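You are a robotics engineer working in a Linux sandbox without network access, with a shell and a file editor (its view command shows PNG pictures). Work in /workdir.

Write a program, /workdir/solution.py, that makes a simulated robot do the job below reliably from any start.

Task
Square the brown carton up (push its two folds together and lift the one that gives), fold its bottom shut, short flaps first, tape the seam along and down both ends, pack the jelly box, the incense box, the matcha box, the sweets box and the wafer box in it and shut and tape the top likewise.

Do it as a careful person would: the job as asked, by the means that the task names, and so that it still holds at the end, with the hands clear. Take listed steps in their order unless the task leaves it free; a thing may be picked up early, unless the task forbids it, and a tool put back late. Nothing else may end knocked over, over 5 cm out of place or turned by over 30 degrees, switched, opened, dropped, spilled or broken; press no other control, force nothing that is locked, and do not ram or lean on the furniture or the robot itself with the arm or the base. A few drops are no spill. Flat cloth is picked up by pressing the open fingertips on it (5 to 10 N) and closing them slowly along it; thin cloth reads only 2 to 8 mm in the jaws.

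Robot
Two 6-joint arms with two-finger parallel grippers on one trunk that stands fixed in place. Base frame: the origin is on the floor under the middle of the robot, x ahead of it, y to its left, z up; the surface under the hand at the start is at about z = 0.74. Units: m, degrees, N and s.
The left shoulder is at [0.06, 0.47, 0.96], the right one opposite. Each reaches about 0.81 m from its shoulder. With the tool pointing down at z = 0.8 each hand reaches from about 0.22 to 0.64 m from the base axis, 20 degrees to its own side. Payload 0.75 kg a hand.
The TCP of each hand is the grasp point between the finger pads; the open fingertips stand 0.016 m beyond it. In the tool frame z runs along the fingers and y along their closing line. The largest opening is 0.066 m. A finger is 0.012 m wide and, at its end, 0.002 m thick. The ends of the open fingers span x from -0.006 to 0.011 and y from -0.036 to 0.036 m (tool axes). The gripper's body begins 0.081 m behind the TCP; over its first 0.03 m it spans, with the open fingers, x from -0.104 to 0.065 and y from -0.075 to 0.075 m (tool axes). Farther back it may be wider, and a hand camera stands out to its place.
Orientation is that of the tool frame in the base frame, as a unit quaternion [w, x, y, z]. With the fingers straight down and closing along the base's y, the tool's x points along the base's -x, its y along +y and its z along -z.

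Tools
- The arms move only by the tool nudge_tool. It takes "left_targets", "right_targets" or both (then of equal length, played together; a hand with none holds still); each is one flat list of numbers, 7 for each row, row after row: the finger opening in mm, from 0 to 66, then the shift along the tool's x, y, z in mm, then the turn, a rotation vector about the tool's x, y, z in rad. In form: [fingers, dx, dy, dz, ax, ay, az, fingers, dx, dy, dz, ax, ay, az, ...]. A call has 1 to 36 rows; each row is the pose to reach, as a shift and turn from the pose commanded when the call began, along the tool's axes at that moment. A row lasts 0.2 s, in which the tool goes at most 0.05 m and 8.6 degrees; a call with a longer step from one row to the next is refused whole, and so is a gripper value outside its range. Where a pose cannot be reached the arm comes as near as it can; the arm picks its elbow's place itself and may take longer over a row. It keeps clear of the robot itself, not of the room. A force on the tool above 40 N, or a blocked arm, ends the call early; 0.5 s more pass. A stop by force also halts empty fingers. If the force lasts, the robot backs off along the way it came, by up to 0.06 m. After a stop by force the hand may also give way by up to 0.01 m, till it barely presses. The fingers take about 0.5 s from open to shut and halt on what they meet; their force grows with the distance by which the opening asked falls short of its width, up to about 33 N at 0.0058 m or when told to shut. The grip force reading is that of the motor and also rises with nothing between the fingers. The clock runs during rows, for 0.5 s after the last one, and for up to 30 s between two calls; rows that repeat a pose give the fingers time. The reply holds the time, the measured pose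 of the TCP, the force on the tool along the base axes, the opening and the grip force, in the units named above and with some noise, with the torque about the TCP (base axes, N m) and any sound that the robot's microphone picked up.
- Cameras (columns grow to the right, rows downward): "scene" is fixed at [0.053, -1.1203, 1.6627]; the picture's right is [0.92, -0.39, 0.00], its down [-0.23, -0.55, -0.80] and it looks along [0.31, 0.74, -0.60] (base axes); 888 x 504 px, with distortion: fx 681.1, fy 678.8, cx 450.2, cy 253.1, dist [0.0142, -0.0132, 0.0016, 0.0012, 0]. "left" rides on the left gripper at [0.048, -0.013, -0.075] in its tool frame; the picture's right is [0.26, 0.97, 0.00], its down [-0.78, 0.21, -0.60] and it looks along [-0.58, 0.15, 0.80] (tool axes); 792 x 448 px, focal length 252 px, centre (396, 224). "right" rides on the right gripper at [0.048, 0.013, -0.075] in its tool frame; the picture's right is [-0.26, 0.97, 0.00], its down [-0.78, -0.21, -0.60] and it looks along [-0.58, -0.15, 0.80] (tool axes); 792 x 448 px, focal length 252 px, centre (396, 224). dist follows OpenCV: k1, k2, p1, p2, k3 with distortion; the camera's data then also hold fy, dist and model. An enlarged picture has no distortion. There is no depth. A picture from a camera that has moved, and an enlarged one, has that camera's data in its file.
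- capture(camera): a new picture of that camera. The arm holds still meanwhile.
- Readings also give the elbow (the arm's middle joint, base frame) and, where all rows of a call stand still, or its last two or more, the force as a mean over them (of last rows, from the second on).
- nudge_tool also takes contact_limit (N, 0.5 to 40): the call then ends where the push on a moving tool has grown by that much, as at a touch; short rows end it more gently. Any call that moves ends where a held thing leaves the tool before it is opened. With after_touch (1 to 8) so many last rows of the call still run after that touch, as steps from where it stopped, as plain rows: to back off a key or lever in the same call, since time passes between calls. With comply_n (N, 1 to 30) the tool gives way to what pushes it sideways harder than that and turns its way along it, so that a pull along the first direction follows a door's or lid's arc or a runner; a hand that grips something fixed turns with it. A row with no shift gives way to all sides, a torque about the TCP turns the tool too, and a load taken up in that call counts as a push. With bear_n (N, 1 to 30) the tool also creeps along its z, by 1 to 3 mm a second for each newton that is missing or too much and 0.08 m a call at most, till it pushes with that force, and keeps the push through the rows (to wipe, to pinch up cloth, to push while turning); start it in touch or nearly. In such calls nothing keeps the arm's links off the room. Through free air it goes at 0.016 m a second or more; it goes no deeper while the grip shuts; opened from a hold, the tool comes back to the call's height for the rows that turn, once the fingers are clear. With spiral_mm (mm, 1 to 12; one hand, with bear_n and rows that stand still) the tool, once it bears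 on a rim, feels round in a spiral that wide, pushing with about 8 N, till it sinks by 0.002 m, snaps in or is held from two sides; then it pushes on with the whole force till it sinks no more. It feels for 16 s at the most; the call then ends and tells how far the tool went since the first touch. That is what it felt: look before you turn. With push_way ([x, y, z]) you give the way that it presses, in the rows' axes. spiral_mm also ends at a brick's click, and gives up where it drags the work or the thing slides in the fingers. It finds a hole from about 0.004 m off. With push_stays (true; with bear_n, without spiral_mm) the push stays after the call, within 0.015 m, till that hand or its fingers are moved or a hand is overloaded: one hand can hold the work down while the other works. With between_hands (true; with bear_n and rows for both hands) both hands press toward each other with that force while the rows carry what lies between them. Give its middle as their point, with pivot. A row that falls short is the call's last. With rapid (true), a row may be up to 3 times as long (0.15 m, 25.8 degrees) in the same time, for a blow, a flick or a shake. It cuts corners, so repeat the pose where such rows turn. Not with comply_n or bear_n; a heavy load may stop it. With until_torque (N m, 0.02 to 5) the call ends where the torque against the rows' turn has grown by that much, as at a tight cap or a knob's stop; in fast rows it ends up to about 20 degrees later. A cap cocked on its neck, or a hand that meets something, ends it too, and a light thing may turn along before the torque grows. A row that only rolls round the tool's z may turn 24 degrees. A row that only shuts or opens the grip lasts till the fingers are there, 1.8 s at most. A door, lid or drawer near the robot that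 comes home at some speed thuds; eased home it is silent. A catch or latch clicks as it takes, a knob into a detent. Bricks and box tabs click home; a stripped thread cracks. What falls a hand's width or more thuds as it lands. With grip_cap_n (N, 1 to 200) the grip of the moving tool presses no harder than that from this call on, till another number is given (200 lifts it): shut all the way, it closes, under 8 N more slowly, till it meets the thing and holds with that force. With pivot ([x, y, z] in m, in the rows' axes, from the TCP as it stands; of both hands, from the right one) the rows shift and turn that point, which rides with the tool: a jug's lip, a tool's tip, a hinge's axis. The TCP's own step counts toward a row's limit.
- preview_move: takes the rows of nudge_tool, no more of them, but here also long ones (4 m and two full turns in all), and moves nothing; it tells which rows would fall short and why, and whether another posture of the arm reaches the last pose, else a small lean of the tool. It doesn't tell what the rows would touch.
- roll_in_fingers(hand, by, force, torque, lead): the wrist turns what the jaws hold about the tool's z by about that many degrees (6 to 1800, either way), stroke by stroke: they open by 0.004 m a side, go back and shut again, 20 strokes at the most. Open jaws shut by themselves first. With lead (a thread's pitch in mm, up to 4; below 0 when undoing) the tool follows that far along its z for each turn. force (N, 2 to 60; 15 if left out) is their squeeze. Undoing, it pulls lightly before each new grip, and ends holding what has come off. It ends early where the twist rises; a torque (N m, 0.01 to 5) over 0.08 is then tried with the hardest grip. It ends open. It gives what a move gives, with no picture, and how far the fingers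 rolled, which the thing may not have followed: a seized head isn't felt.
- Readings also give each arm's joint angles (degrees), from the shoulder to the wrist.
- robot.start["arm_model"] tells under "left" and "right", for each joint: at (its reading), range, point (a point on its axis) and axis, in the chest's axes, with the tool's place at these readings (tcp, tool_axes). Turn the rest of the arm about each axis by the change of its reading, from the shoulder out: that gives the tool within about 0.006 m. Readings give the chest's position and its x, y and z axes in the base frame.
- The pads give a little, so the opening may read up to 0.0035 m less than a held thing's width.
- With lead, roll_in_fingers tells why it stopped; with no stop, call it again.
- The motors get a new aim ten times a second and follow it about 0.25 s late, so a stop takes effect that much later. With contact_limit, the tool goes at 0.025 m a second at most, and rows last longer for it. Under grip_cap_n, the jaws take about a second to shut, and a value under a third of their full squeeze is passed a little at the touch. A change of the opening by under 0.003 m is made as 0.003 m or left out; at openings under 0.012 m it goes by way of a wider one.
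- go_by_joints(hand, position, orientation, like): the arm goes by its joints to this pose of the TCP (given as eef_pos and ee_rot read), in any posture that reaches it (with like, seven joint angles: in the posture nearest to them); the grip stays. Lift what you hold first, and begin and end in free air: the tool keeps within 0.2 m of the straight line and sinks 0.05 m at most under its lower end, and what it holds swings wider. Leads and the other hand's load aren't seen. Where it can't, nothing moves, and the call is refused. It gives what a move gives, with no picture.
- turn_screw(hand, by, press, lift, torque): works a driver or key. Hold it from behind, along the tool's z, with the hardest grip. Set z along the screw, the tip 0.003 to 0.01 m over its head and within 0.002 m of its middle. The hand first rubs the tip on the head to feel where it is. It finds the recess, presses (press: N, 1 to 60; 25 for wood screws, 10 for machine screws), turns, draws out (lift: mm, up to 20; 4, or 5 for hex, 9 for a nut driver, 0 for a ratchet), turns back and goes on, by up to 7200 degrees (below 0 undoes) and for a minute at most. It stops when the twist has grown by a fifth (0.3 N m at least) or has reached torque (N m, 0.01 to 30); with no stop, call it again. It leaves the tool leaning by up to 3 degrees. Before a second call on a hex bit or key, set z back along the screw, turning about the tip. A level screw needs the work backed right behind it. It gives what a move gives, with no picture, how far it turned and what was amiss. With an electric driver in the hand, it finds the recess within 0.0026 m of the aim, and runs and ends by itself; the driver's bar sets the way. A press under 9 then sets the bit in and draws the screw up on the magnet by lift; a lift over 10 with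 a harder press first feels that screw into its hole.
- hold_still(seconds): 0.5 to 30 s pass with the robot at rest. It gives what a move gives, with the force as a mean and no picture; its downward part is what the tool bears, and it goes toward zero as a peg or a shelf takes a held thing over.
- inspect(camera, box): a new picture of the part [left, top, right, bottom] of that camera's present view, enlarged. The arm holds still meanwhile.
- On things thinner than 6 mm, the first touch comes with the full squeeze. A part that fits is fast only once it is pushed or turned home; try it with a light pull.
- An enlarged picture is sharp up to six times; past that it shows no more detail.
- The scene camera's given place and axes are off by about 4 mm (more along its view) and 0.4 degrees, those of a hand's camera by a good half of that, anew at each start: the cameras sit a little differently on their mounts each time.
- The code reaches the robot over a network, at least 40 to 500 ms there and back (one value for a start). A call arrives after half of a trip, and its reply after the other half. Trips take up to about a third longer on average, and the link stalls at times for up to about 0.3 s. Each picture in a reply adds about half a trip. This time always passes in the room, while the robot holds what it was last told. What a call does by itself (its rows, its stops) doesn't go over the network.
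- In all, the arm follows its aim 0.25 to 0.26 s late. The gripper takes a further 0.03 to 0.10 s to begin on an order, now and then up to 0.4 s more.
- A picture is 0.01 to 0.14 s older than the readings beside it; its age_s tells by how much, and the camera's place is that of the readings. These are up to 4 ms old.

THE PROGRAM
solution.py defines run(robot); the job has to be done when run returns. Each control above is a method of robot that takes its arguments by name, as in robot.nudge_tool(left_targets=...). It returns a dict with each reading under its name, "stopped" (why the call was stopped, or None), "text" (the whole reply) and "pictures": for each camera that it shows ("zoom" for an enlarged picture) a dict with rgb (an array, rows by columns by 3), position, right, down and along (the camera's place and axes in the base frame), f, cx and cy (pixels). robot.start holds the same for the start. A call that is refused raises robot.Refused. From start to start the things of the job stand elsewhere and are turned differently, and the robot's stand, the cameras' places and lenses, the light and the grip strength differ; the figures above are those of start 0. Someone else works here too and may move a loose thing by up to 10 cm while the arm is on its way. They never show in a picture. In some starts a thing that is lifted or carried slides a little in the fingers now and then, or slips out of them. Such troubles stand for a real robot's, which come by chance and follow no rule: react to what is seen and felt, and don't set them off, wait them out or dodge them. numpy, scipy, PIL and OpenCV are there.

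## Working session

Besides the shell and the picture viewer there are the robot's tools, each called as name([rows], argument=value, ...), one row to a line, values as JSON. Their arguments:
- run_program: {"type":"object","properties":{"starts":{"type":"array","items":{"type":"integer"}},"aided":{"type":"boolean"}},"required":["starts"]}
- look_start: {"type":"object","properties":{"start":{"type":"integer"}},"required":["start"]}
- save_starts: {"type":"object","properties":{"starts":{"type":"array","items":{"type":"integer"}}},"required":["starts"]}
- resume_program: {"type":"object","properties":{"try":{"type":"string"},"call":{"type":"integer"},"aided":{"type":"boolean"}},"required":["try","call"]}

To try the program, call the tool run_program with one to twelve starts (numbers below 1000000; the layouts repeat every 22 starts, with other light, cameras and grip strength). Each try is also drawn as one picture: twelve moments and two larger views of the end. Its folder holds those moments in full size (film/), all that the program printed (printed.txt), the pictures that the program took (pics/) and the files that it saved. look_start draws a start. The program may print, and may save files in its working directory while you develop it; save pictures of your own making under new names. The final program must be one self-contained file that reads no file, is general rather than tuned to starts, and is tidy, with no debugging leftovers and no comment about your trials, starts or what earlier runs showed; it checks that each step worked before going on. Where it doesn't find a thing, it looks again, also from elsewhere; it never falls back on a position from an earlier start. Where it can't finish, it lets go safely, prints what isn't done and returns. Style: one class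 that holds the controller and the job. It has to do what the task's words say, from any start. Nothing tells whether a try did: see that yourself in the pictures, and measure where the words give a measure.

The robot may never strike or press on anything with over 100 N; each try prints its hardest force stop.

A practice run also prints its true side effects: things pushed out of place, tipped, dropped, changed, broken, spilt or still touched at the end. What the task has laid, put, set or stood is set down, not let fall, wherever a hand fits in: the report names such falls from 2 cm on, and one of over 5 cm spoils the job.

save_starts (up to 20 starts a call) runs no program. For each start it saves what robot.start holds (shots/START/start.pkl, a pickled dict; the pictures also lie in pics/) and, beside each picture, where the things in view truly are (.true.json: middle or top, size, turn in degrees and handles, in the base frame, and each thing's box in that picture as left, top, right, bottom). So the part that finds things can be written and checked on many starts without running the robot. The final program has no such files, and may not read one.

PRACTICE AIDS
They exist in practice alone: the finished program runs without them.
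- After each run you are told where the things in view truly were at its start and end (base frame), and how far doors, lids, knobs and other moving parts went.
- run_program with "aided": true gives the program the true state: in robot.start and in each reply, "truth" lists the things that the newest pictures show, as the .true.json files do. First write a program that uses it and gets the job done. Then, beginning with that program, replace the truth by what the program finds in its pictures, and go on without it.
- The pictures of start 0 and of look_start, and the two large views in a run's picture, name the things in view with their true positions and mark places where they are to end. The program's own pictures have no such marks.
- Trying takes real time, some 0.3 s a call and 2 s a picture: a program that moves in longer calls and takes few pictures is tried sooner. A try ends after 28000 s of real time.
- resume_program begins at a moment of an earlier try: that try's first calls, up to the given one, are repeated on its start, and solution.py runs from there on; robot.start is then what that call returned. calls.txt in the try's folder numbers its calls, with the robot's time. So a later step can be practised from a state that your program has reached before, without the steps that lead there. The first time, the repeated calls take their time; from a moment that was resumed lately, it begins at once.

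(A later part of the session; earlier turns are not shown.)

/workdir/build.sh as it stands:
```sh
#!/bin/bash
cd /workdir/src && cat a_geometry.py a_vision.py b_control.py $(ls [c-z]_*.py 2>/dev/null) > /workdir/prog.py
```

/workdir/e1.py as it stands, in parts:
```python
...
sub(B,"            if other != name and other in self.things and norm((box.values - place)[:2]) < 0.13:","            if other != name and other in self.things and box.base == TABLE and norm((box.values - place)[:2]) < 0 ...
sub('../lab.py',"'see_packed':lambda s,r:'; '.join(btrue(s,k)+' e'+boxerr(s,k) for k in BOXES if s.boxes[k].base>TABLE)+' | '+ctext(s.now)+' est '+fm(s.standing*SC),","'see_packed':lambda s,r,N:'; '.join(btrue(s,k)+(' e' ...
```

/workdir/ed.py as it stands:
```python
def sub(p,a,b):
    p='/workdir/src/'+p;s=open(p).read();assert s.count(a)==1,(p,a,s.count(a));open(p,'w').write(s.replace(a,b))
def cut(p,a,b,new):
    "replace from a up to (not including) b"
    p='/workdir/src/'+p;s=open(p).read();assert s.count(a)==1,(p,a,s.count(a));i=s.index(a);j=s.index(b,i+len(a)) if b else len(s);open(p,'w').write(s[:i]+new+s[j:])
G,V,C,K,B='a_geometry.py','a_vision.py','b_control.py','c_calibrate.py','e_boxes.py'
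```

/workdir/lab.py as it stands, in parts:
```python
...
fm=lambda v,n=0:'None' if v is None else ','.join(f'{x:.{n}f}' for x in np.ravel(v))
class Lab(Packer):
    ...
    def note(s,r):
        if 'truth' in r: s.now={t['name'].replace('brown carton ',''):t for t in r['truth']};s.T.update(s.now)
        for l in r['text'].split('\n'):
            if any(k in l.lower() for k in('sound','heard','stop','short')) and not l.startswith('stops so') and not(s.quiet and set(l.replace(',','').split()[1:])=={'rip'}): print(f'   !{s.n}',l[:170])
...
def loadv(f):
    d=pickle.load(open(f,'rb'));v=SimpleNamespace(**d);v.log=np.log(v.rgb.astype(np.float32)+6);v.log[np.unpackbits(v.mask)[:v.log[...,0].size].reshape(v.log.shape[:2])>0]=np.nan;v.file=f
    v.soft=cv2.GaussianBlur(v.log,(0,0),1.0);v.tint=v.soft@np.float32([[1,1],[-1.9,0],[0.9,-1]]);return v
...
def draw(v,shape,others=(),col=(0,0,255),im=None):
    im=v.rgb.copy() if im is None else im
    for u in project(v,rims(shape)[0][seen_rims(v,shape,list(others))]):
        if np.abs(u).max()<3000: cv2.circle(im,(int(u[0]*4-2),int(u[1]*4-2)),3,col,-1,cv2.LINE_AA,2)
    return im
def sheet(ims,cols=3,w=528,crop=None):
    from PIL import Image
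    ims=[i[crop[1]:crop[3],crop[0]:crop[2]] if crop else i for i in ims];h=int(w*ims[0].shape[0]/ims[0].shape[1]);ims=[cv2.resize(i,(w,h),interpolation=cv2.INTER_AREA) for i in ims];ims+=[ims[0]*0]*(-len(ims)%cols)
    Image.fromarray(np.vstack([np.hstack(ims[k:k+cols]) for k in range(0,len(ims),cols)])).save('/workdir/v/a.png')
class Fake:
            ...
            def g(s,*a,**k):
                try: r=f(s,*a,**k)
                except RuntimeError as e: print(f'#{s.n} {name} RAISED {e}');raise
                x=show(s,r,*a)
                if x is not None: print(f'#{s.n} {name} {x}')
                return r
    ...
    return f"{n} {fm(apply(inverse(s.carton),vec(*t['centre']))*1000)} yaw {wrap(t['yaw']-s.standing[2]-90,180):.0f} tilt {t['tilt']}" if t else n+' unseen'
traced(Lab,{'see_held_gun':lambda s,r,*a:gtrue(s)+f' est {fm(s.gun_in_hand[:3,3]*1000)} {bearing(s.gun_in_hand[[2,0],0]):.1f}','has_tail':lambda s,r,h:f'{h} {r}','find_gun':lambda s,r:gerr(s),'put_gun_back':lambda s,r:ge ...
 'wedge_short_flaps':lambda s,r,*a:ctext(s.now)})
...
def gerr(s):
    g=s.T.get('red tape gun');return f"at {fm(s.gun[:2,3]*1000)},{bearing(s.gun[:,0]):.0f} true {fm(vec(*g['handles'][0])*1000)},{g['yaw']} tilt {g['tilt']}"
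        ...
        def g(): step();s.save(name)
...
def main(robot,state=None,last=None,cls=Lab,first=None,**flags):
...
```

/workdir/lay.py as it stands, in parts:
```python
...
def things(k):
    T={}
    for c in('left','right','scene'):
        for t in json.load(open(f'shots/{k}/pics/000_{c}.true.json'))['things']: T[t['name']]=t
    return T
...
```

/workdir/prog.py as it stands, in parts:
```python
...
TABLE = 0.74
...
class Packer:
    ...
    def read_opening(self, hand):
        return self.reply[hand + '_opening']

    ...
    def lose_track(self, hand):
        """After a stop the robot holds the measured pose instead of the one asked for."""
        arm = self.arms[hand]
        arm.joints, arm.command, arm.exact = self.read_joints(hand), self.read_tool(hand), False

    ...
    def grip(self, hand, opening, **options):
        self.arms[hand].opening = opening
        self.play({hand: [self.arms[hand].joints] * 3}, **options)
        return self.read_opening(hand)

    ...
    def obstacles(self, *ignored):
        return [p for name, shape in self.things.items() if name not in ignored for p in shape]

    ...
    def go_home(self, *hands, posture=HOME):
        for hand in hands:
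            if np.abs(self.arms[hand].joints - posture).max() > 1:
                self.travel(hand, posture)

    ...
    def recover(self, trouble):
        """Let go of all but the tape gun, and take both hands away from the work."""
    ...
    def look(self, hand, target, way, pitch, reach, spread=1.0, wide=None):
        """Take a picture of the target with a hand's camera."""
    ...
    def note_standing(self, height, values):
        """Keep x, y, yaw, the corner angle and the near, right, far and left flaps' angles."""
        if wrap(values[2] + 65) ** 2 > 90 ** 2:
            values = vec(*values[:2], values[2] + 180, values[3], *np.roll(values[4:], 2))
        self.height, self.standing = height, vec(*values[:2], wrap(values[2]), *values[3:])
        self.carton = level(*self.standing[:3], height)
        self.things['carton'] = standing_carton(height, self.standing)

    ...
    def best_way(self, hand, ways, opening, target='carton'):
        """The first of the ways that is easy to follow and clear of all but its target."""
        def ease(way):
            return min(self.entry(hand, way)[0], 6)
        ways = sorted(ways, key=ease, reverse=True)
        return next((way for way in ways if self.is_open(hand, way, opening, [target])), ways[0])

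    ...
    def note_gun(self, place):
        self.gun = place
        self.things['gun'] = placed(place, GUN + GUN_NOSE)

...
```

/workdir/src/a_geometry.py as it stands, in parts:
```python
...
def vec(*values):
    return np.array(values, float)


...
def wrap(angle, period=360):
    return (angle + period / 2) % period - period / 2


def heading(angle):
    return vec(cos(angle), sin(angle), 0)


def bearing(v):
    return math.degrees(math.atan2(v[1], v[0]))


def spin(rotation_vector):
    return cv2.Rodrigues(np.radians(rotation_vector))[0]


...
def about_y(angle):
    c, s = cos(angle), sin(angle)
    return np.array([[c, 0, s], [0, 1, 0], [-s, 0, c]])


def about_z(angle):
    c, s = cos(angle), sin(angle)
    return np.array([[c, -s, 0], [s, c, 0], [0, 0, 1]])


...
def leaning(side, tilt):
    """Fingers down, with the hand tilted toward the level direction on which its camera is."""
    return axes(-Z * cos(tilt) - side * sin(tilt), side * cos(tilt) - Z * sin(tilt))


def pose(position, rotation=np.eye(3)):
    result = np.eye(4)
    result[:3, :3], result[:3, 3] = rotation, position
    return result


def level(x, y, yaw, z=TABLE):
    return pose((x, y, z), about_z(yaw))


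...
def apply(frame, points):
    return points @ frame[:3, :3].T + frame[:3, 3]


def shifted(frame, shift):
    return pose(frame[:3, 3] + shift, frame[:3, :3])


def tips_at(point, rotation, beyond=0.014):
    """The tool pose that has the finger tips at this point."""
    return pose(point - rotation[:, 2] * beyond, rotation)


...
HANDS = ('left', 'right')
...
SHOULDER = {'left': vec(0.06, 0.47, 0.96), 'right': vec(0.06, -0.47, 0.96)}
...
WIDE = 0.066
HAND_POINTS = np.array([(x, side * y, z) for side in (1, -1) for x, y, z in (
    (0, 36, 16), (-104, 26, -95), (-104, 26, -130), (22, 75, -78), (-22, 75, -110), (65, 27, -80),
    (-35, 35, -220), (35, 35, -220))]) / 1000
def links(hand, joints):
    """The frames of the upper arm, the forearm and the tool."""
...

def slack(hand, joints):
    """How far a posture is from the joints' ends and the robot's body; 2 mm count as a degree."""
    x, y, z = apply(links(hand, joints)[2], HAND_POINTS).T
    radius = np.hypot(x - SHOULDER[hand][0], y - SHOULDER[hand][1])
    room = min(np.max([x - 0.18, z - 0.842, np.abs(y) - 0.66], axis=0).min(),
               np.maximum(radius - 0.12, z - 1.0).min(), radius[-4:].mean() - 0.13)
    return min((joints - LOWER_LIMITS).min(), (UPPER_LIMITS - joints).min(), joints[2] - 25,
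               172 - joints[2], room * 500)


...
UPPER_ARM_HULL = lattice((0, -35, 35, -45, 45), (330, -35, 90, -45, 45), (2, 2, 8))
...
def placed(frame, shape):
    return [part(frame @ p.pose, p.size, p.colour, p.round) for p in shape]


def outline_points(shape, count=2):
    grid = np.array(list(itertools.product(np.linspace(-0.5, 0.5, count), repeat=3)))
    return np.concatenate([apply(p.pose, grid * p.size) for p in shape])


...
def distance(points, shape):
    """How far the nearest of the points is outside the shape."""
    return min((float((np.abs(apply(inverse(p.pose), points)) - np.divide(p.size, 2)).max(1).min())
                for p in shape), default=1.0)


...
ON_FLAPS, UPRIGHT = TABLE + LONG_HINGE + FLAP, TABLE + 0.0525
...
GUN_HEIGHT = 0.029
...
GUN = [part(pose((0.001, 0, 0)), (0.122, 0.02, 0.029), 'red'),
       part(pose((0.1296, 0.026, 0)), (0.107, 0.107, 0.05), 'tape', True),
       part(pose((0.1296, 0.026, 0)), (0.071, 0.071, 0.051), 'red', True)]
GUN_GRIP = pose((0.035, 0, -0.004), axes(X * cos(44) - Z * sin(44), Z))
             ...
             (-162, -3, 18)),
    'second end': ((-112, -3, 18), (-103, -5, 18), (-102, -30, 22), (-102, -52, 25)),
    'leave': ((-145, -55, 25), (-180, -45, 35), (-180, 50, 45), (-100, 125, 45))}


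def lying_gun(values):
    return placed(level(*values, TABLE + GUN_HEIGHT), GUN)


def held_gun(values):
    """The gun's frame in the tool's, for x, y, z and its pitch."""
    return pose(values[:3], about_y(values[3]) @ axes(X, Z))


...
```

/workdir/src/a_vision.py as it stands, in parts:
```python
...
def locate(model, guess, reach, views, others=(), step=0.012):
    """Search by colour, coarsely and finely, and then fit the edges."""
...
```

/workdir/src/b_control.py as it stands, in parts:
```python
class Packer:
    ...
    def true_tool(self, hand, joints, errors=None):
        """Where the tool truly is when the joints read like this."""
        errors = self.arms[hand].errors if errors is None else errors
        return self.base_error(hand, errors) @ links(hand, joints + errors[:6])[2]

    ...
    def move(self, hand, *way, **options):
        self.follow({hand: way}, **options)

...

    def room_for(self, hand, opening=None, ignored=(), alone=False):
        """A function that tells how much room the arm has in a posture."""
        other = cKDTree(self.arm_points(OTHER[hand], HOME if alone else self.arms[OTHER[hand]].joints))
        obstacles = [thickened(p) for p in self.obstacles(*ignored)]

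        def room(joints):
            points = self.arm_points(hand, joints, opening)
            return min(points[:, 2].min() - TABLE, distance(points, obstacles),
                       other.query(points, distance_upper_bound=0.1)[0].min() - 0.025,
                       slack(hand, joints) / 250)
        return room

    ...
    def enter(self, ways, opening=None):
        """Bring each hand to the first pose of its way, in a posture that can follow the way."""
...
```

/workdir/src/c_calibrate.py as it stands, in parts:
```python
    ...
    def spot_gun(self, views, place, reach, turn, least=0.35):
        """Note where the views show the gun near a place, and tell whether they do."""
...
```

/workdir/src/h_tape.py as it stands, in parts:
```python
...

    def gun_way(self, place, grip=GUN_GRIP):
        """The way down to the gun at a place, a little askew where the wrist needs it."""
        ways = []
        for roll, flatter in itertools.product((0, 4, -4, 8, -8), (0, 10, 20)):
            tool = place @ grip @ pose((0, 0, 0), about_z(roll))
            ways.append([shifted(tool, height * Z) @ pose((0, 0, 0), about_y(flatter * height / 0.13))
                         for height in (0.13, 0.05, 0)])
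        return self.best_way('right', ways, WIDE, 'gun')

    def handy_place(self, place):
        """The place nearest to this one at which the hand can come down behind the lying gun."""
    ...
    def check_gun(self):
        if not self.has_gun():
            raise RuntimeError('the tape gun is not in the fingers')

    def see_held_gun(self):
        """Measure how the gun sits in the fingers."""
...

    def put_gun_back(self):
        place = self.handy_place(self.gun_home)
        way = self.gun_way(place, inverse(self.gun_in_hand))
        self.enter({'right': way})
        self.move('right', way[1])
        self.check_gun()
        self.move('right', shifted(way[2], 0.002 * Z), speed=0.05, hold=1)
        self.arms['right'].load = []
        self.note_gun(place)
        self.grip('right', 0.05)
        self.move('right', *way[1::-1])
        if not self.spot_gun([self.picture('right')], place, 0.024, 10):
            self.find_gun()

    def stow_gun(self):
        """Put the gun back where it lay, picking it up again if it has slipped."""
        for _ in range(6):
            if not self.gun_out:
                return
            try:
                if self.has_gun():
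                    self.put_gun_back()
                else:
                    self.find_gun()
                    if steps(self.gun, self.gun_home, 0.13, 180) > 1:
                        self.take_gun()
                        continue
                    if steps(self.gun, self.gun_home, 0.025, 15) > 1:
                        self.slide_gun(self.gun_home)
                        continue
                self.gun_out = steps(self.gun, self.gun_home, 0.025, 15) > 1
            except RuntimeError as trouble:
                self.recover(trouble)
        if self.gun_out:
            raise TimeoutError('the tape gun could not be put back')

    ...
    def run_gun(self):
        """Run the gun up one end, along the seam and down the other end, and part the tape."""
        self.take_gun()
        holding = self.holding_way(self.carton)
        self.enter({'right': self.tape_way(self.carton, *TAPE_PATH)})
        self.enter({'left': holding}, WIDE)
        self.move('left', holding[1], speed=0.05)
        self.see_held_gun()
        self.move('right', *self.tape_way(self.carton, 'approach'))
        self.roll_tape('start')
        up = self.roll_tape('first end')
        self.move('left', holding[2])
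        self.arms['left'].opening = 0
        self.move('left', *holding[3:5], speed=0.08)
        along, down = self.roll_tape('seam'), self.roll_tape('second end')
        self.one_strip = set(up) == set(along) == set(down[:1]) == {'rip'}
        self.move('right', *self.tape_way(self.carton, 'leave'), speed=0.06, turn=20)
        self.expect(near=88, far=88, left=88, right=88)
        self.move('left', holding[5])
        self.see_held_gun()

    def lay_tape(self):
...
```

```bash
cd /workdir && cat src/e_boxes.py
```

```text
    # ------------------------------------------------------------ the boxes on the table

    def note_box(self, name, size, values, base=TABLE):
        self.boxes[name] = SimpleNamespace(size=size, values=values, base=base,
                                           frame=level(*values, base + size[2] / 2))
        self.things[name] = [part(self.boxes[name].frame, size)]

    def spot_box(self, name, views, guess, reach, base=TABLE, sizes=None):
        """Note where the views show a box, flat or on its side, and tell whether they do."""
        length, width, height = BOXES[name]
        others, options = self.obstacles(name, 'room'), []
        for size in sizes or ((length, width, height), (length, height, width)):
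            model = functools.partial(lying_box, name, size, base=base)
            found = locate(model, guess, reach, views, others)
            apart = distance(outline_points(model(found.values), 3), others) > -0.008
            least_score, least_tried = (0.3, 25) if base == TABLE else (0.1, 18)
            least_share = 0.4 if reach[0] < 0.05 and size == self.boxes[name].size else 0.55
            if apart and found.score > least_score and found.tried > least_tried and found.share > least_share:
                options.append((found.share - 0.15 * (size[2] > size[1]), size, found.values))
                if found.share > 0.8:
                    break
        if options:
            self.note_box(name, *max(options, key=lambda option: option[0])[1:], base)
        return bool(options)

    def box_views(self, names):
        """Pictures of where these boxes last were and next to that, and then of all the table."""
        places = [self.boxes[name].frame[:3, 3] for name in names if name in self.boxes]
        for aside in (0, -0.07, 0.07)[:3 * len(places)]:
            target = np.mean(places, axis=0) + aside * Y
            hand = 'left' if target[1] > -0.1 else 'right'
            self.go_home(OTHER[hand])
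            yield self.look(hand, target, bearing(target - SHOULDER[hand]), 72, 0.38, 0.8, 0)
        yield from self.overviews(*(vec(x, y, TABLE) for x, y in (
            (0.45, 0.08), (0.55, -0.1), (0.33, 0.1), (0.55, 0.2))))

    def find_boxes(self, *names):
        """Search the table for these boxes, from one place after another."""
        missing = list(names)
        self.go_home(*HANDS)
        for name in names:
            self.things.pop(name, None)
        for view in self.box_views(names):
            for name in tuple(missing):
                if self.spot_box(name, [view], vec(0.48, 0, 0), (0.28, 0.42, 90)):
                    missing.remove(name)
            if not missing:
                return
        raise RuntimeError(f'the {missing[0]} box was not found')

    def review_boxes(self, hand, name):
        """Look at a box and its neighbours from close by, and tell whether it was still there."""
        view, place = self.picture(hand), self.boxes[name].values
        for other, box in list(self.boxes.items()):
            if other != name and other in self.things and box.base == TABLE and norm((box.values - place)[:2]) < 0.13:
                self.spot_box(other, [view], box.values, (0.012, 0.012, 0), box.base, [box.size])
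        there = self.spot_box(name, [view], place, (0.036, 0.036, 30), self.boxes[name].base)
        if not there:
            self.find_boxes(name)
        return there

    @staticmethod
    def box_grips():
        """Tool poses that take a box by its long sides, in its frame, the plainest first."""
        leans = sorted(itertools.product((0, 12, -12, 24, -24, 35, 45), (0, 5, -5)),
                       key=lambda lean: abs(lean[0]) + 6 * abs(lean[1]))
        return [tips_at(0.002 * Z, about_z(turn) @ spin(roll * X) @ leaning(X, tilt), 0.012)
                for tilt, roll in leans for turn in (0, 180)]

    @staticmethod
    def box_way(tool):
        """The way to a tool pose at a box, from where the camera sees it well."""
        return [shifted(tool, 0.09 * unit(0.5 * Z - tool[:3, 2])), tool]

    def jaws_for(self, name):
        return min(self.boxes[name].size[1] + (0.012 if self.cramped else 0.016), WIDE)

    def can_hold(self, hand, name, values, grip):
        """Whether the hand can come to a box that lies at x, y, yaw and lift it.

        Where it is cramped, the fingers' sloping backs may nudge a neighbour.
        """
        tool = level(*values, self.boxes[name].frame[2, 3]) @ grip
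        return self.is_open(hand, self.box_way(tool) + [shifted(tool, 0.07 * Z)],
                            self.jaws_for(name) - 0.012 * self.cramped, (name,))

    def room_at(self, name, values):
        """How far a box would lie from the other things at x, y, yaw."""
        return distance(outline_points(lying_box(name, self.boxes[name].size, values), 5), self.obstacles(name))

    def is_vacant(self, name, values):
        return self.room_at(name, values) > 0.01

    def plan_shift(self, name, hands, places):
        """A hand, a grip and one of the places, so that the box can be carried there."""
        for hand in hands:
            held = list(itertools.islice((grip for grip in self.box_grips() if self.can_hold(
                hand, name, self.boxes[name].values, grip)), 8))
            for grip, place, turn in itertools.product(held, places, (0, 180)):
                if self.can_hold(hand, name, place + (0, 0, turn), grip):
                    return functools.partial(self.shift_box, name, hand, grip, place + (0, 0, turn))
        return None

    def plan_direct(self, name):
        return self.is_vacant(name, SLOTS[name]) and self.plan_shift(name, ['left'], [SLOTS[name]])

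    def plan_relay(self, name):
        """Carry a box to a free place at which the left hand takes it from straight above."""
        place = self.boxes[name].values
        if place[1] < 0.12 and (not self.is_vacant(name, SLOTS[name]) or self.plan_direct(name)):
            return None
        stops = [vec(x, y, yaw) for x, y in ((0.35, 0.02), (0.39, 0.03), (0.32, -0.01), (0.33, 0.06),
                                             (0.42, 0.06), (0.38, 0.09), (0.46, 0.09))
                 for yaw in (-50, 55, 0, 90, 25, -25)]
        return self.plan_shift(name, HANDS, [
            stop for stop in stops if self.is_vacant(name, stop)
            and any(self.can_hold('left', name, stop, grip) for grip in self.box_grips()[:2])])

    def rake_ways(self, hand, name, tilt, pull):
        """An opening, and ways on which the upper finger presses on a box and draws it along."""
        box = self.boxes[name]
        out = unit((box.frame[:3, 3] - SHOULDER[hand]) * (1, 1, 0))
        opening = min((box.size[2] - 0.011) / sin(tilt), 0.05)
        shares = np.abs(out @ box.frame[:3, :2]) + 1e-6
        edge = (np.divide(box.size[:2], 2) / shares).min() + 0.006 * shares.min() / shares.max()
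        tip = (box.frame[:3, 3] + Z * (box.size[2] / 2 - 0.005)
               + out * min(opening * cos(tilt) - 0.004 - edge, 0.006))
        middle = tip - (out * cos(tilt) + Z * sin(tilt)) * opening / 2
        rotations = [axes(out * sin(tilt) - Z * cos(tilt), side * cross(Z, out)) for side in (1, -1)]
        tools = [tips_at(middle - 0.003 * turn[:, 0], turn, 0.016) for turn in rotations]
        return opening, [[shifted(tool, by) for by in (0.065 * Z - 0.05 * out, 0.02 * Z - 0.008 * out,
                                                       0 * Z, pull, pull + 0.065 * Z - 0.02 * out)]
                         for tool in tools]

    def can_take(self, name, values):
        return any(self.can_hold(hand, name, values, grip) for hand in HANDS for grip in self.box_grips())

    def plan_rake(self, name):
        """Draw a box that cannot be gripped where it lies to a better place."""
        def remoteness(values):
            return min(norm((values + 0.07 * end * heading(values[2]) - SHOULDER[hand])[:2])
                       + 0.008 * SIDE[hand] for hand in HANDS for end in (1, -1))

        def is_clear(pull):
            return (place[0] + pull[0] > 0.33 and place[1] + pull[1] < max(place[1], 0.2)
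                    and self.room_at(name, place + pull) > 0.012
                    and all(self.room_at(name, place + pull * done) > least for done in np.arange(1, 8) / 8))

        place = self.boxes[name].values
        if self.can_take(name, place):
            return None
        least, options = min(self.room_at(name, place) - 0.002, 0.008), []
        for hand, length, aside in itertools.product(HANDS, (0.04, 0.07, 0.1, 0.13, 0.16), range(-96, 97, 12)):
            pull = length * heading(bearing(SHOULDER[hand] - place) + aside)
            if norm((SHOULDER[hand] - place)[:2]) < 0.75 and is_clear(pull):
                options.append((max(remoteness(place + pull), 0.5) + length * (0.8 - 0.5 * cos(aside)),
                                hand, pull))
        options.sort(key=lambda option: option[0])
        for _, hand, pull in itertools.chain(
                (option for option in options[:40] if self.can_take(name, place + 0.85 * option[2])),
                (option for option in options if remoteness(place + option[2]) < remoteness(place) - 0.02)):
            for tilt in (30, 38, 45, 52):
                opening, ways = self.rake_ways(hand, name, tilt, pull)
                for way in ways:
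                    if self.is_open(hand, way, opening, [name]):
                        return functools.partial(self.rake_box, name, hand, way, opening)
        return None

    def is_unmoved(self, hand, name):
        """Look at a box, and tell whether it lies where it was thought to."""
        before = self.boxes[name].frame
        self.look(hand, before[:3, 3], bearing(before[:3, 3] - SHOULDER[hand]), 50, 0.25, 0.6)
        return self.review_boxes(hand, name) and steps(before, self.boxes[name].frame, 0.007, 6) == 1

    def rake_box(self, name, hand, way, opening):
        self.go_home(OTHER[hand])
        if self.is_unmoved(hand, name):
            self.enter({hand: way}, opening)
            self.move(hand, way[1])
            self.move(hand, *way[2:4], speed=0.04)
            self.note_box(name, self.boxes[name].size,
                          self.boxes[name].values + 0.9 * (way[3] - way[2])[:3, 3])
            self.move(hand, way[4])
            self.is_unmoved(hand, name)

    def take_box(self, hand, name, grip):
        """Grip a box unless it has moved. A steep hand looks at it on the way down."""
        self.go_home(OTHER[hand])
        steep, planned = grip[2, 2] < -cos(30), self.boxes[name].frame
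        if not steep and not self.is_unmoved(hand, name):
            return False
        way = self.box_way(self.boxes[name].frame @ grip)
        self.enter({hand: way + [shifted(way[-1], 0.07 * Z)]}, self.jaws_for(name))
        for station in (1, 3):
            if steep and not (self.review_boxes(hand, name)
                              and steps(planned, self.boxes[name].frame, 0.012, 9) == 1):
                return False
            self.move(hand, between(*self.box_way(self.boxes[name].frame @ grip), 4)[station],
                      speed=0.08, hold=1)
        self.grip(hand, 0, grip_cap_n=8)
        self.check_hold(hand, name)
        del self.things[name]
        self.arms[hand].load = [part(inverse(grip), self.boxes[name].size)]
        self.arms[hand].origin = self.aim(hand)
        return True

    def check_hold(self, hand, name):
        if not -0.008 < self.read_opening(hand) - self.boxes[name].size[1] < 0.008:
            raise RuntimeError(f'the {name} box is not in the fingers')

    def leave_box(self, hand, name, place):
        self.arms[hand].load = []
        self.note_box(name, self.boxes[name].size, place)
        self.grip(hand, self.jaws_for(name), grip_cap_n=200)
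        self.move(hand, self.box_way(self.aim(hand))[0])
        if self.aim(hand)[2, 2] < -cos(30):
            self.review_boxes(hand, name)
        else:
            self.is_unmoved(hand, name)

    def shift_box(self, name, hand, grip, place):
        if self.take_box(hand, name, grip):
            tool = level(*place, self.boxes[name].frame[2, 3]) @ grip
            self.shift(hand, 0.07 * Z, speed=0.1)
            self.enter({hand: [shifted(tool, 0.07 * Z), tool, self.box_way(tool)[0]]})
            self.check_hold(hand, name)
            self.move(hand, tool, speed=0.07, hold=1)
            self.leave_box(hand, name, place)

    def is_parked(self, name):
        miss = self.boxes[name].values - SLOTS[name]
        return abs(miss[0]) < 0.007 and abs(miss[1]) < 0.02 and abs(wrap(miss[2], 180)) < 8

    def plan_parking(self, names, failures):
        """The plainest step that helps one of these boxes along, and has not failed too often."""
        neighbours = [other for other in self.boxes if other in self.things and other not in names
                      and not self.is_inside(other)
                      and any(norm((self.boxes[other].values - self.boxes[name].values)[:2]) < 0.12
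                              for name in names)]
        choices = [*itertools.product((self.plan_direct, self.plan_relay, self.plan_rake), names),
                   *itertools.product([self.plan_relay], neighbours)]
        for planner, name in sorted(choices, key=lambda choice: failures[choice] // 3):
            step = planner(name)
            if step:
                failures[self.plan_direct, name] += 3 * (name in neighbours)
                failures[planner, name] += 1
                return step
        if self.cramped:
            raise RuntimeError(f'the {names[0]} box cannot be reached')
        self.cramped = True
        return self.plan_parking(names, failures)

    def park_boxes(self):
        """Set the boxes side by side, out of the carton's way and within easy reach."""
        failures = collections.Counter()
        for _ in range(30):
            names = sorted((name for name in BOXES if not (self.is_inside(name) or self.is_parked(name))),
                           key=lambda name: norm(self.boxes[name].frame[:3, 3] - SHOULDER['left']))
            self.cramped = False
            if not names:
                return
            try:
                self.plan_parking(names, failures)()
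            except RuntimeError as trouble:
                self.recover(trouble)
                self.find_boxes(*(name for name in BOXES if not self.is_inside(name)))
        raise RuntimeError('the boxes could not be set aside')
```

```bash
cd /workdir && ls runs/102_start11/v00[78]* | tr '\n' ' '; cat > /tmp/a.py <<'E'
from lab import *
s=Lab(None,'102_start11:found');ims=[]
for f in sorted(glob.glob('runs/102_start11/v007[789]*')+glob.glob('runs/102_start11/v008[0-4]*')):
    v=loadv(f);b=s.boxes['wafer'];m=functools.partial(lying_box,'wafer',b.size,base=TABLE)
    r=locate(m,b.values,(.036,.036,30),[v],s.obstacles('wafer','room','sweets'));print(f[-16:],fm(r.values-b.values,3),f'{r.score:.2f} {r.tried} {r.share:.2f}')
    ims.append(draw(v,m(b.values)))
sheet(ims[:2],2,640)
E
python - < /tmp/a.py; sed -n '/^def colour_scores/,/^def trace_lines/p' src/a_vision.py
```

```text
runs/102_start11/v0076_left.pkl runs/102_start11/v0078_left.pkl runs/102_start11/v0081_left.pkl runs/102_start11/v0083_left.pkl runs/102_start11/v0086_left.pkl runs/102_start11/v0088_left.pkl 1/v0078_left.pkl -0.002,-0.002,-0.269 0.19 40 1.00
1/v0081_left.pkl -0.001,-0.002,-0.077 0.52 54 0.87
1/v0083_left.pkl -0.002,-0.002,-0.286 0.19 40 1.00
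def colour_scores(view, shape, others, motions, margin):
    """For each motion of the shape, how well the picture has its colours and only inside of it."""
    chosen = seen_rims(view, shape, others)
    chosen = chosen[::len(chosen) // 160 + 1]
    points, outs, _ = (rows[chosen] for rows in rims(shape))
    colours = np.concatenate([[COLOURS[p.colour]] * len(rims([p])[0]) for p in shape])[chosen]
    eye, outside = view.pose[:3, 3], points + margin * outs
    free = ~hidden(eye, 3 * outside - 2 * eye, shape)
    points = np.r_[points - min(margin, 0.007) * outs, outside[free]].astype(np.float32)
    colours = np.r_[colours, colours[free]].astype(np.float32)
    signs = np.r_[np.ones(len(free)), -np.ones(free.sum())] / max(len(free), 1)
    scores = []
    for some in np.array_split((inverse(view.pose) @ motions).astype(np.float32),
                               len(motions) // 1000 + 1):
        local = points @ some[:, :3, :3].transpose(0, 2, 1) + some[:, None, :3, 3]
        like = likeness(sample(view.tint, pixels(view, local)) - view.table, colours)
        scores.append(np.nan_to_num(like - 0.3 * (signs > 0)) @ signs)
    return np.concatenate(scores)


def trace_lines(view):
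```

View /workdir/v/a.png

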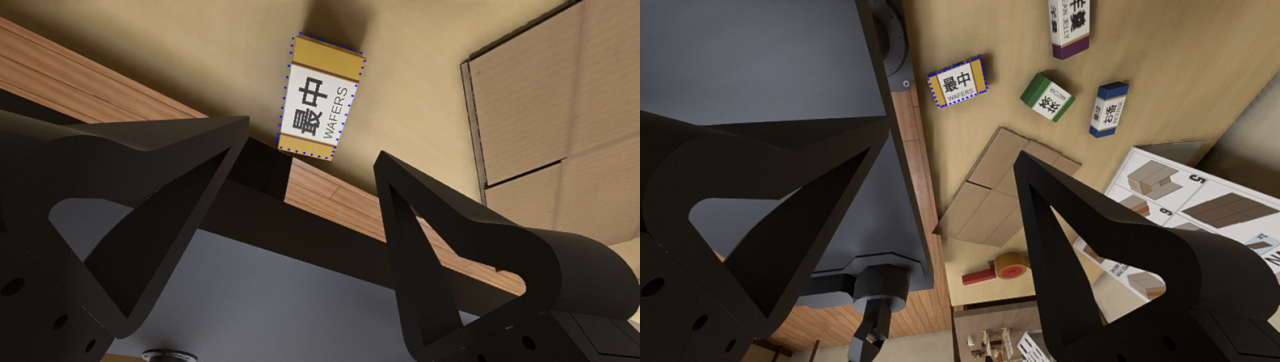

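```bash
cd /workdir && sed -n '/def spot_gun/,$p' src/c_calibrate.py; sed -n '/^def part/,/^def outline_points/p' src/a_geometry.py | head -60; sed -n '/^def axes/,/^def leaning/p;/^def leaning/,/^def /p;/^def tips_at/,/^def /p' src/a_geometry.py; grep -n "^GUN_HEIGHT\|^HAND_POINTS\|^UPPER_ARM_HULL" -A1 src/a_geometry.py; python - <<'E'
from lab import *
v=loadv(sorted(glob.glob('runs/102_start4/v08*'))[-1]);print(v.truth['red tape gun'])
E
```

```text
    def spot_gun(self, views, place, reach, turn, least=0.35):
        """Note where the views show the gun near a place, and tell whether they do."""
        guess = vec(*place[:2, 3], bearing(place[:, 0]))
        found = locate(lying_gun, guess, (reach, reach, turn), views, self.obstacles('gun', 'room'))
        if found.score < least * len(views) or found.share < 0.55:
            return False
        self.note_gun(level(*found.values, TABLE + GUN_HEIGHT))
        return True

    def find_gun(self):
        """Find where the gun lies, from afar and then from close by."""
        self.go_home('left')
        self.things.pop('gun', None)
        last = -0.62 if self.gun is None else self.gun[1, 3]
        for y, turn in ((last, 60), (-0.74, 60), (-0.5, 180), (-0.68, 180), (-0.35, 180), (-0.2, 180)):
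            views = [self.look('right', vec(0.46, y, TABLE), 0, 80, 0.42, 0.7, 0)]
            if self.spot_gun(views, level(0.42, y, 0), 0.22, turn, 0.22):
                yaw = bearing(self.gun[:, 0])
                views = [self.look('right', apply(self.gun, 0.08 * X), yaw, 80, 0.27, 0.7, yaw)]
                if self.spot_gun(views, self.gun, 0.036, 15):
                    return
                del self.things['gun']
        raise RuntimeError('the tape gun was not found')
def part(frame, size, colour=None, round_=False):
    return SimpleNamespace(pose=frame, size=tuple(size), colour=colour, round=round_)


def placed(frame, shape):
    return [part(frame @ p.pose, p.size, p.colour, p.round) for p in shape]


def outline_points(shape, count=2):
def axes(z, x):
    """The rotation with this z axis whose x axis is nearest to the given one."""
    z = unit(z)
    x = unit(x - z * (x @ z))
    return np.array([x, cross(z, x), z]).T


def leaning(side, tilt):
def leaning(side, tilt):
    """Fingers down, with the hand tilted toward the level direction on which its camera is."""
    return axes(-Z * cos(tilt) - side * sin(tilt), side * cos(tilt) - Z * sin(tilt))


def pose(position, rotation=np.eye(3)):
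def tips_at(point, rotation, beyond=0.014):
    """The tool pose that has the finger tips at this point."""
    return pose(point - rotation[:, 2] * beyond, rotation)


def offset(a, b):
155:HAND_POINTS = np.array([(x, side * y, z) for side in (1, -1) for x, y, z in (
156-    (0, 36, 16), (-104, 26, -95), (-104, 26, -130), (22, 75, -78), (-22, 75, -110), (65, 27, -80),
--
232:UPPER_ARM_HULL = lattice((0, -35, 35, -45, 45), (330, -35, 90, -45, 45), (2, 2, 8))
233-FOREARM_HULL = lattice((0, -35, 35, -45, 45), (300, -30, 30, -35, 35), (2, 2, 8))
--
350:GUN_HEIGHT = 0.029
351-ROLLER = vec(0.235, -0.034, 0)
{'name': 'red tape gun', 'centre': [0.544, -0.677, 0.786], 'size': [0.307, 0.125, 0.058], 'yaw': -14.0, 'tilt': 90, 'foot_top_z': [0.706, 0.865], 'handles': [[0.456, -0.655, 0.758]]}
```

```bash
cd /workdir && python - <<'E'
from ed import *
sub('a_geometry.py','''def slack(hand, joints):
    """How far a posture is from the joints' ends and the robot's body; 2 mm count as a degree."""
    x, y, z = apply(links(hand, joints)[2], HAND_POINTS).T
    radius = np.hypot(x - SHOULDER[hand][0], y - SHOULDER[hand][1])
    room = min(np.max([x - 0.18, z - 0.842, np.abs(y) - 0.66], axis=0).min(),
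               np.maximum(radius - 0.12, z - 1.0).min(), radius[-4:].mean() - 0.13)
''','''def room_to_body(points):
    """How far the points keep from the robot's trunk and the feet of its arms."""
    x, y, z = points.T
    radius = np.hypot(x - SHOULDER['left'][0], np.abs(y) - SHOULDER['left'][1])
    return min(np.max([x - 0.18, z - 0.842, np.abs(y) - 0.66], axis=0).min(),
               np.maximum(radius - 0.12, z - 1.0).min())


def slack(hand, joints):
    """How far a posture is from the joints' ends and the robot's body; 2 mm count as a degree."""
    points = apply(links(hand, joints)[2], HAND_POINTS)
    room = min(room_to_body(points), np.hypot(*(points[-4:] - SHOULDER[hand])[:, :2].T).mean() - 0.13)
''')
sub('a_geometry.py','''def lying_gun(values):
    return placed(level(*values, TABLE + GUN_HEIGHT), GUN)
''','''def lying_gun(values):
    return placed(level(*values, TABLE + GUN_HEIGHT), GUN)


def standing_gun(values):
    """The gun on its roller and the end of its handle, as it may land from a fall."""
    return placed(level(*values, TABLE + 0.018) @ pose((0, 0, 0), about_y(-7.2) @ spin(90 * X)), GUN)
''')
sub('a_geometry.py',"(-103, -5, 18), (-102, -30, 22), (-102, -52, 25)),","(-103, -5, 18), (-102, -40, 23)),")
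sub('a_geometry.py',"'leave': ((-145, -55, 25), (-180, -45, 35),","'leave': ((-145, -43, 24), (-180, -45, 35),")
sub('b_control.py','''                       slack(hand, joints) / 250)
''','''                       slack(hand, joints) / 250, self.room_for_load(hand, joints))
''')
sub('b_control.py','''    def room_for(self, hand,''','''    def room_for_load(self, hand, joints):
        """How far the thing in a hand keeps from the robot's body and the hand's own upper arm."""
        if not self.arms[hand].load:
            return math.inf
        load = placed(self.true_tool(hand, joints), self.arms[hand].load)
        return min(room_to_body(outline_points(load, 3)),
                   distance(apply(links(hand, joints)[0], UPPER_ARM_HULL), load) - 0.02)

    def room_for(self, hand,''')
cut('e_boxes.py',"            least_score, least_tried = (0.3, 25)","                options.append((found.share",'''            foreseen = reach[0] < 0.05 and size == self.boxes[name].size
            least_score = 0.1 if base > TABLE or foreseen and found.share > 0.7 else 0.3
            if (apart and found.score > least_score and found.tried > (18 if base > TABLE else 25)
                    and found.share > (0.4 if foreseen else 0.55)):
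''')
cut('h_tape.py',"    def put_gun_back(self):","        self.arms['right'].load = []",'''    def put_gun_back(self, above):
        """Lay the gun down nose first, so that it turns level in the fingers."""
        place = self.handy_place(self.gun_home)
        way = self.gun_way(place)
        self.enter({'right': way})
        self.move('right', way[1])
        self.check_gun()
        self.move('right', shifted(way[2], above * Z), speed=0.04, hold=1)
''')
sub('h_tape.py','''        for _ in range(6):
            if not self.gun_out:''','''        for attempt in range(6):
            if not self.gun_out:''')
sub('h_tape.py',"self.put_gun_back()","self.put_gun_back(0.003 + 0.003 * attempt)")
sub('h_tape.py',"def gun_way(self, place, grip=GUN_GRIP):","def gun_way(self, place):")
sub('h_tape.py',"tool = place @ grip @ pose((0, 0, 0), about_z(roll))","tool = place @ GUN_GRIP @ pose((0, 0, 0), about_z(roll))")
sub('h_tape.py','''        self.move('left', holding[5])
        self.see_held_gun()
''','''        self.move('left', holding[5])
''')
sub('../lab.py',"'put_gun_back':lambda s,r:gerr(s)","'put_gun_back':lambda s,r,*a:gerr(s)")
E
./build.sh; cat > /tmp/a.py <<'E'
from lab import *
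for k,pat in((4,'06[78]*'),(9,'075[79]*'),(9,'076*'),(4,'063[5-9]*')):
  for f in sorted(glob.glob(f'runs/102_start{k}/v{pat}.pkl'))[:7]:
    v=loadv(f);g=v.truth['red tape gun'];H=vec(*g['handles'][0]);o=[]
    if v.name!='right' or 'red tape gun' not in v.now: continue
    for m in(lying_gun,standing_gun):
        r=locate(m,vec(.42,round(H[1],1),0),(.22,.22,180),[v],[]);o.append(f'{fm((r.values[:2]-H[:2])*1000)},{wrap(r.values[2]-g["yaw"]):.0f} sc {r.score:.2f} sh {r.share:.2f} n {r.tried}')
    print(f[10:],g['tilt'],*o,sep=' | ')
E
python - < /tmp/a.py
```

```text
tart4/v0670_right.pkl | 88 | 31,63,140 sc 0.04 sh 0.64 n 11 | 398,-44,24 sc 0.06 sh 0.71 n 14
tart4/v0678_right.pkl | 90 | 2,-6,-1 sc 0.11 sh 0.48 n 69 | 6,-1,2 sc 0.62 sh 0.60 n 40
tart4/v0680_right.pkl | 90 | 4,-1,3 sc 0.41 sh 0.44 n 93 | 5,-0,-176 sc 0.55 sh 0.71 n 48
tart4/v0682_right.pkl | 90 | 5,0,178 sc 0.34 sh 0.45 n 100 | 6,-1,0 sc 0.60 sh 0.55 n 78
tart4/v0684_right.pkl | 90 | 4,-7,1 sc 0.09 sh 0.43 n 74 | 6,-1,0 sc 0.60 sh 0.75 n 40
tart9/v0757_right.pkl | 92 | -2,2,2 sc 0.24 sh 0.38 n 64 | 5,1,-1 sc 0.46 sh 0.70 n 54
tart9/v0765_right.pkl | 92 | -271,-69,16 sc 0.00 sh 0.00 n 0 | -271,-93,16 sc 0.00 sh 0.00 n 0
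tart9/v0769_right.pkl | 92 | -3,5,-1 sc 0.23 sh 0.28 n 67 | -2,4,177 sc 0.61 sh 0.80 n 40
tart4/v0637_right.pkl | 0 | -0,1,0 sc 0.50 sh 0.65 n 66 | 12,-1,0 sc 0.25 sh 0.70 n 40
tart4/v0639_right.pkl | 0 | 1,1,0 sc 0.51 sh 0.80 n 66 | 5,-2,-180 sc 0.42 sh 0.68 n 40
```

```bash
cd /workdir && python - <<'E'
from ed import *
cut('c_calibrate.py',"    def find_gun(self):","",'''    def tip_gun_over(self, view, guess):
        """If the gun is seen to stand on its edge, push it over to lie as it did."""
        others = self.obstacles('gun', 'room')
        found = locate(standing_gun, guess, (0.22, 0.22, 180), [view], others)
        if found.score < 0.4 or found.share < 0.5:
            return False
        handle, yaw = vec(*found.values[:2], TABLE + 0.03), found.values[2]
        views = [view, self.look('right', handle, wrap(yaw + 90, 180), 55, 0.4, 1.0, yaw)]
        found, rival = (locate(model, found.values, (0.024, 0.024, 180), views, others)
                        for model in (standing_gun, lying_gun))
        if found.score < max(rival.score, 0.6):
            return False
        self.things['gun'], ground = standing_gun(found.values), level(*found.values, TABLE)
        ways = [[ground @ tips_at(vec(0.125, across, height), leaning(heading(side), tilt))
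                 for across, height in ((-0.06, 0.16), (-0.06, 0.095), (0.025, 0.095), (0, 0.16))]
                for tilt in (0, 25, 45) for side in range(0, 360, 45)]
        way = self.best_way('right', ways, 0, 'gun')
        self.enter({'right': way}, 0)
        self.move('right', *way[1:], speed=0.04)
        self.note_gun(shifted(ground @ pose(0.03 * Y), GUN_HEIGHT * Z))
        return True

    def find_gun(self):
        """Find where the gun lies, from afar and then from close by."""
        self.go_home('left')
        self.things.pop('gun', None)
        last = -0.62 if self.gun is None else self.gun[1, 3]
        for y, turn in ((last, 60), (-0.74, 60), (-0.5, 180), (-0.68, 180), (-0.35, 180), (-0.2, 180),
                        (-0.05, 180)):
            view = self.look('right', vec(0.46, y, TABLE), 0, 80, 0.42, 0.7, 0)
            if (self.spot_gun([view], level(0.42, y, 0), 0.22, turn, 0.22)
                    or self.gun_out and self.tip_gun_over(view, vec(0.42, y, 0))):
                yaw = bearing(self.gun[:, 0])
                view = self.look('right', apply(self.gun, 0.08 * X), yaw, 80, 0.27, 0.7, yaw)
                if self.spot_gun([view], self.gun, 0.06, 24):
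                    return
                del self.things['gun']
        raise RuntimeError('the tape gun was not found')
''')
sub('../lab.py',"'slide_gun':","'tip_gun_over':lambda s,r,*a:f'{r} '+gerr(s),'slide_gun':")
E
cat >> lab.py <<'E'
def adopt(s,robot):
    "take over the arms' state at a resumed call that has no saved state"
    s.reply=robot.start;s.note(robot.start)
    for h in HANDS: s.lose_track(h);s.arms[h].opening=s.read_opening(h)
E
./build.sh; sed -n '/^def wrap/,/^$/p' src/a_geometry.py; cat > solution.py <<'E'
import sys;sys.path.insert(0,'/workdir')
from lab import *
class S(Lab):
    def stages(s):
        adopt(s,s.robot);s.n=672;s.gun_out=True;s.things.pop('gun');s.note_standing(UPRIGHT,vec(.377,-.137,-42,92,88,88,88,88));s.taped=True;s.seen=False
        s.recover('slip')
        return [('x',s.stow_gun),('tape',s.tape_end)]
def run(robot):
    main(robot,'102_start4:shut2',cls=S)
E
```

```text
def wrap(angle, period=360):
    return (angle + period / 2) % period - period / 2
```

resume_program(try="102_start4", call=672, aided=true)

```text
start 4: the program ran to its end; ended at 3069 s after 254 calls; force stops 0; side effects: gift gun on the floor; picture: runs/106_start4/film.png
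truly, at the start (base frame, m): brown carton middle [0.395, -0.304, 0.742], turned -76.0 degrees; jelly box middle [0.384, -0.029, 0.756], turned -133.0 degrees; brown carton inside top [0.352, -0.315, 0.818], turned -76.0 degrees; incense box middle [0.355, 0.124, 0.754], turned 8.0 degrees; matcha box middle [0.636, -0.069, 0.759], turned -66.0 degrees; sweets box middle [0.496, -0.035, 0.756], turned -56.0 degrees; wafer box middle [0.605, 0.129, 0.758], turned 1.0 degrees; brown carton left wall middle [0.386, -0.27, 0.748], turned to 2.0 degrees (shut 90.0, open 0.0); brown carton front top flap middle [0.481, -0.282, 0.742], turned to 0.0 degrees (shut 90.0, open 0.0); brown carton left top flap middle [0.469, -0.249, 0.748], turned to 0.0 degrees (shut 90.0, open 0.0); brown carton back wall middle [0.432, -0.449, 0.751], turned to 178.0 degrees (shut 90.0, open 0.0); brown carton back top flap middle [0.518, -0.427, 0.751], turned to 0.0 degrees (shut 90.0, open 0.0); brown carton front bottom flap middle [0.309, -0.326, 0.742], turned to 0.0 degrees (shut 90.0, open 0.0); brown carton left bottom flap middle [0.304, -0.291, 0.748], turned to 0.0 degrees (shut 90.0, open 0.0); brown carton right wall middle [0.441, -0.483, 0.744], turned to 2.0 degrees (shut 90.0, open 0.0); brown carton back bottom flap middle [0.346, -0.471, 0.751], turned to 0.0 degrees (shut 90.0, open 0.0)
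truly, at the end (base frame, m): brown carton middle [0.329, -0.19, 0.792], turned 139.0 degrees; jelly box middle [0.389, -0.154, 0.762], turned -131.0 degrees; brown carton inside top [0.38, -0.132, 0.748], turned 139.0 degrees; incense box middle [0.352, -0.119, 0.76], turned -132.0 degrees; matcha box middle [0.438, -0.191, 0.766], turned 51.0 degrees; sweets box middle [0.37, -0.136, 0.792], turned 51.0 degrees; wafer box middle [0.308, -0.081, 0.765], turned -129.0 degrees; brown carton front top flap middle [0.354, -0.161, 0.844], turned to 88.9 degrees (shut 90.0, open 0.0); brown carton left top flap middle [0.432, -0.18, 0.839], turned to 90.0 degrees (shut 90.0, open 0.0); brown carton left wall middle [0.462, -0.204, 0.792], turned to 87.6 degrees (shut 90.0, open 0.0); brown carton back top flap middle [0.4, -0.099, 0.843], turned to 90.3 degrees (shut 90.0, open 0.0); brown carton left bottom flap middle [0.432, -0.18, 0.745], turned to 89.7 degrees (shut 90.0, open 0.0)
truly, parts that move: brown carton left wall turns from 90 (shut) to 0 (open) degrees: 2 at the start, 2 to 135 on the way, 87.6 at the end; brown carton front top flap turns from 90 (shut) to 0 (open) degrees: 0 at the start, -61 to 90.5 on the way, 88.9 at the end; brown carton left top flap turns from 90 (shut) to 0 (open) degrees: 0 at the start, 0 to 131.5 on the way, 90 at the end; brown carton back wall turns from 90 (shut) to 0 (open) degrees: 178 at the start, 45 to 178 on the way, 92.4 at the end; brown carton back top flap turns from 90 (shut) to 0 (open) degrees: 0 at the start, -58.2 to 90.3 on the way, 90.3 at the end; brown carton front bottom flap turns from 90 (shut) to 0 (open) degrees: 0 at the start, 0 to 90.3 on the way, 90 at the end; brown carton left bottom flap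 turns from 90 (shut) to 0 (open) degrees: 0 at the start, 0 to 131.9 on the way, 89.7 at the end; brown carton right wall turns from 90 (shut) to 0 (open) degrees: 2 at the start, 2 to 135 on the way, 87.6 at the end
Not done: x, tape | troubles 14 cpu 141
```

```bash
cd /workdir; grep -v '^ *File\|^    ' runs/106*/log.txt | cut -c1-150 | head -50
```

```text
   !589 heard: thud
   !589 stopped in row 11 (right hand): the held thing left the tool; the commanded pose is now the measured one
Trouble: slip
#683 tip_gun_over True at 468,-628,-13 true 460,-628,758,7.0 tilt 90
#687 tip_gun_over False at 468,-628,-13 true 460,-628,758,7.0 tilt 90
#689 tip_gun_over False at 468,-628,-13 true 460,-628,758,7.0 tilt 90
#695 tip_gun_over True at 462,-598,8 true 456,-605,758,24.0 tilt 90
#699 tip_gun_over False at 462,-598,8 true 456,-605,758,24.0 tilt 90
#701 tip_gun_over False at 462,-598,8 true 456,-605,758,24.0 tilt 90
#703 tip_gun_over False at 462,-598,8 true 456,-605,758,24.0 tilt 90
#703 find_gun RAISED the tape gun was not found
Trouble: the tape gun was not found
#711 tip_gun_over True at 449,-576,24 true 446,-585,758,41.0 tilt 90
#715 tip_gun_over False at 449,-576,24 true 446,-585,758,41.0 tilt 90
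#721 tip_gun_over True at 431,-559,41 true 430,-569,758,58.0 tilt 90
#725 tip_gun_over False at 431,-559,41 true 430,-569,758,58.0 tilt 90
#731 tip_gun_over True at 407,-550,58 true 410,-558,758,74.0 tilt 90
#735 tip_gun_over False at 407,-550,58 true 410,-558,758,74.0 tilt 90
#737 tip_gun_over False at 407,-550,58 true 410,-558,758,74.0 tilt 90
#737 find_gun RAISED the tape gun was not found
Trouble: the tape gun was not found
#745 tip_gun_over True at 381,-548,74 true 387,-553,758,90.0 tilt 90
#749 tip_gun_over False at 381,-548,74 true 387,-553,758,90.0 tilt 90
#755 tip_gun_over True at 356,-551,90 true 364,-556,758,107.0 tilt 90
#759 tip_gun_over False at 356,-551,90 true 364,-556,758,107.0 tilt 90
#761 tip_gun_over False at 356,-551,90 true 364,-556,758,107.0 tilt 90
#763 tip_gun_over False at 356,-551,90 true 364,-556,758,107.0 tilt 90
#765 tip_gun_over False at 356,-551,90 true 364,-556,758,107.0 tilt 90
#765 find_gun RAISED the tape gun was not found
Trouble: the tape gun was not found
#773 tip_gun_over True at 335,-563,106 true 350,-559,758,118.0 tilt 85
#777 tip_gun_over False at 335,-563,106 true 350,-559,758,118.0 tilt 85
   !783 heard: thud
#783 tip_gun_over True at 323,-573,119 true 350,-559,758,118.0 tilt 85
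#787 tip_gun_over False at 323,-573,119 true 350,-559,758,118.0 tilt 85
#789 tip_gun_over False at 323,-573,119 true 350,-559,758,118.0 tilt 85
#791 tip_gun_over False at 323,-573,119 true 350,-559,758,118.0 tilt 85
#793 tip_gun_over False at 323,-573,119 true 350,-559,758,118.0 tilt 85
#793 find_gun RAISED the tape gun was not found
Trouble: the tape gun was not found
#797 tip_gun_over False at 323,-573,119 true 350,-559,758,118.0 tilt 85
#799 tip_gun_over False at 323,-573,119 true 350,-559,758,118.0 tilt 85
#801 tip_gun_over False at 323,-573,119 true 350,-559,758,118.0 tilt 85
#803 tip_gun_over False at 323,-573,119 true 350,-559,758,118.0 tilt 85
#805 tip_gun_over False at 323,-573,119 true 350,-559,758,118.0 tilt 85
#807 tip_gun_over False at 323,-573,119 true 350,-559,758,118.0 tilt 85
#809 tip_gun_over False at 323,-573,119 true 350,-559,758,118.0 tilt 85
#809 find_gun RAISED the tape gun was not found
Trouble: the tape gun was not found
#813 tip_gun_over False at 323,-573,119 true 350,-559,758,118.0 tilt 85
```

```bash
cd /workdir; python - <<'E'
from ed import *
cut('c_calibrate.py',"        ways = [[ground @ tips_at(vec(0.125, across","        return True\n\n    def find_gun",'''        pivot, ways = ground @ pose(0.027 * Y), []
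        for tilt, facing in itertools.product((0, 20, 40, -20), (X, -X)):
            pinch = about_y(-tilt) @ leaning(facing, 0)
            pinch = tips_at(vec(0.125, -0.027, 0.06) - 0.027 * pinch[:, 2], pinch)
            arc = [pivot @ pose((0, 0, 0), spin(-turned * X)) @ pinch for turned in (0, 20, 40, 58)]
            ways.append([arc[0] @ pose(-0.07 * Z), *arc, arc[-1] @ pose(-0.06 * Z)])
        way = self.best_way('right', ways, WIDE, 'gun')
        self.enter({'right': way}, WIDE)
        self.move('right', way[1], speed=0.06)
        self.grip('right', 0, grip_cap_n=200)
        self.move('right', *way[2:5], speed=0.05, turn=20)
        self.grip('right', WIDE)
        self.move('right', way[5], speed=0.04)
        self.note_gun(shifted(ground @ pose(0.06 * Y), GUN_HEIGHT * Z))
''')
sub('c_calibrate.py',"push it over to lie as it did","turn it by its roll to lie as it did")
E
./build.sh; sed -i "s/return \[('x',s.stow_gun),('tape',s.tape_end)\]/return [('x',s.stow_gun),('tape',s.tape_end)]/; s/^class S(Lab):/class S(Lab):\n    tips=0\n    def tip_gun_over(s,*a):\n        r=super().tip_gun_over(*a);s.tips+=r\n        if s.tips>2: raise SystemError\n        return r/" solution.py
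```

```text
(no output)
```

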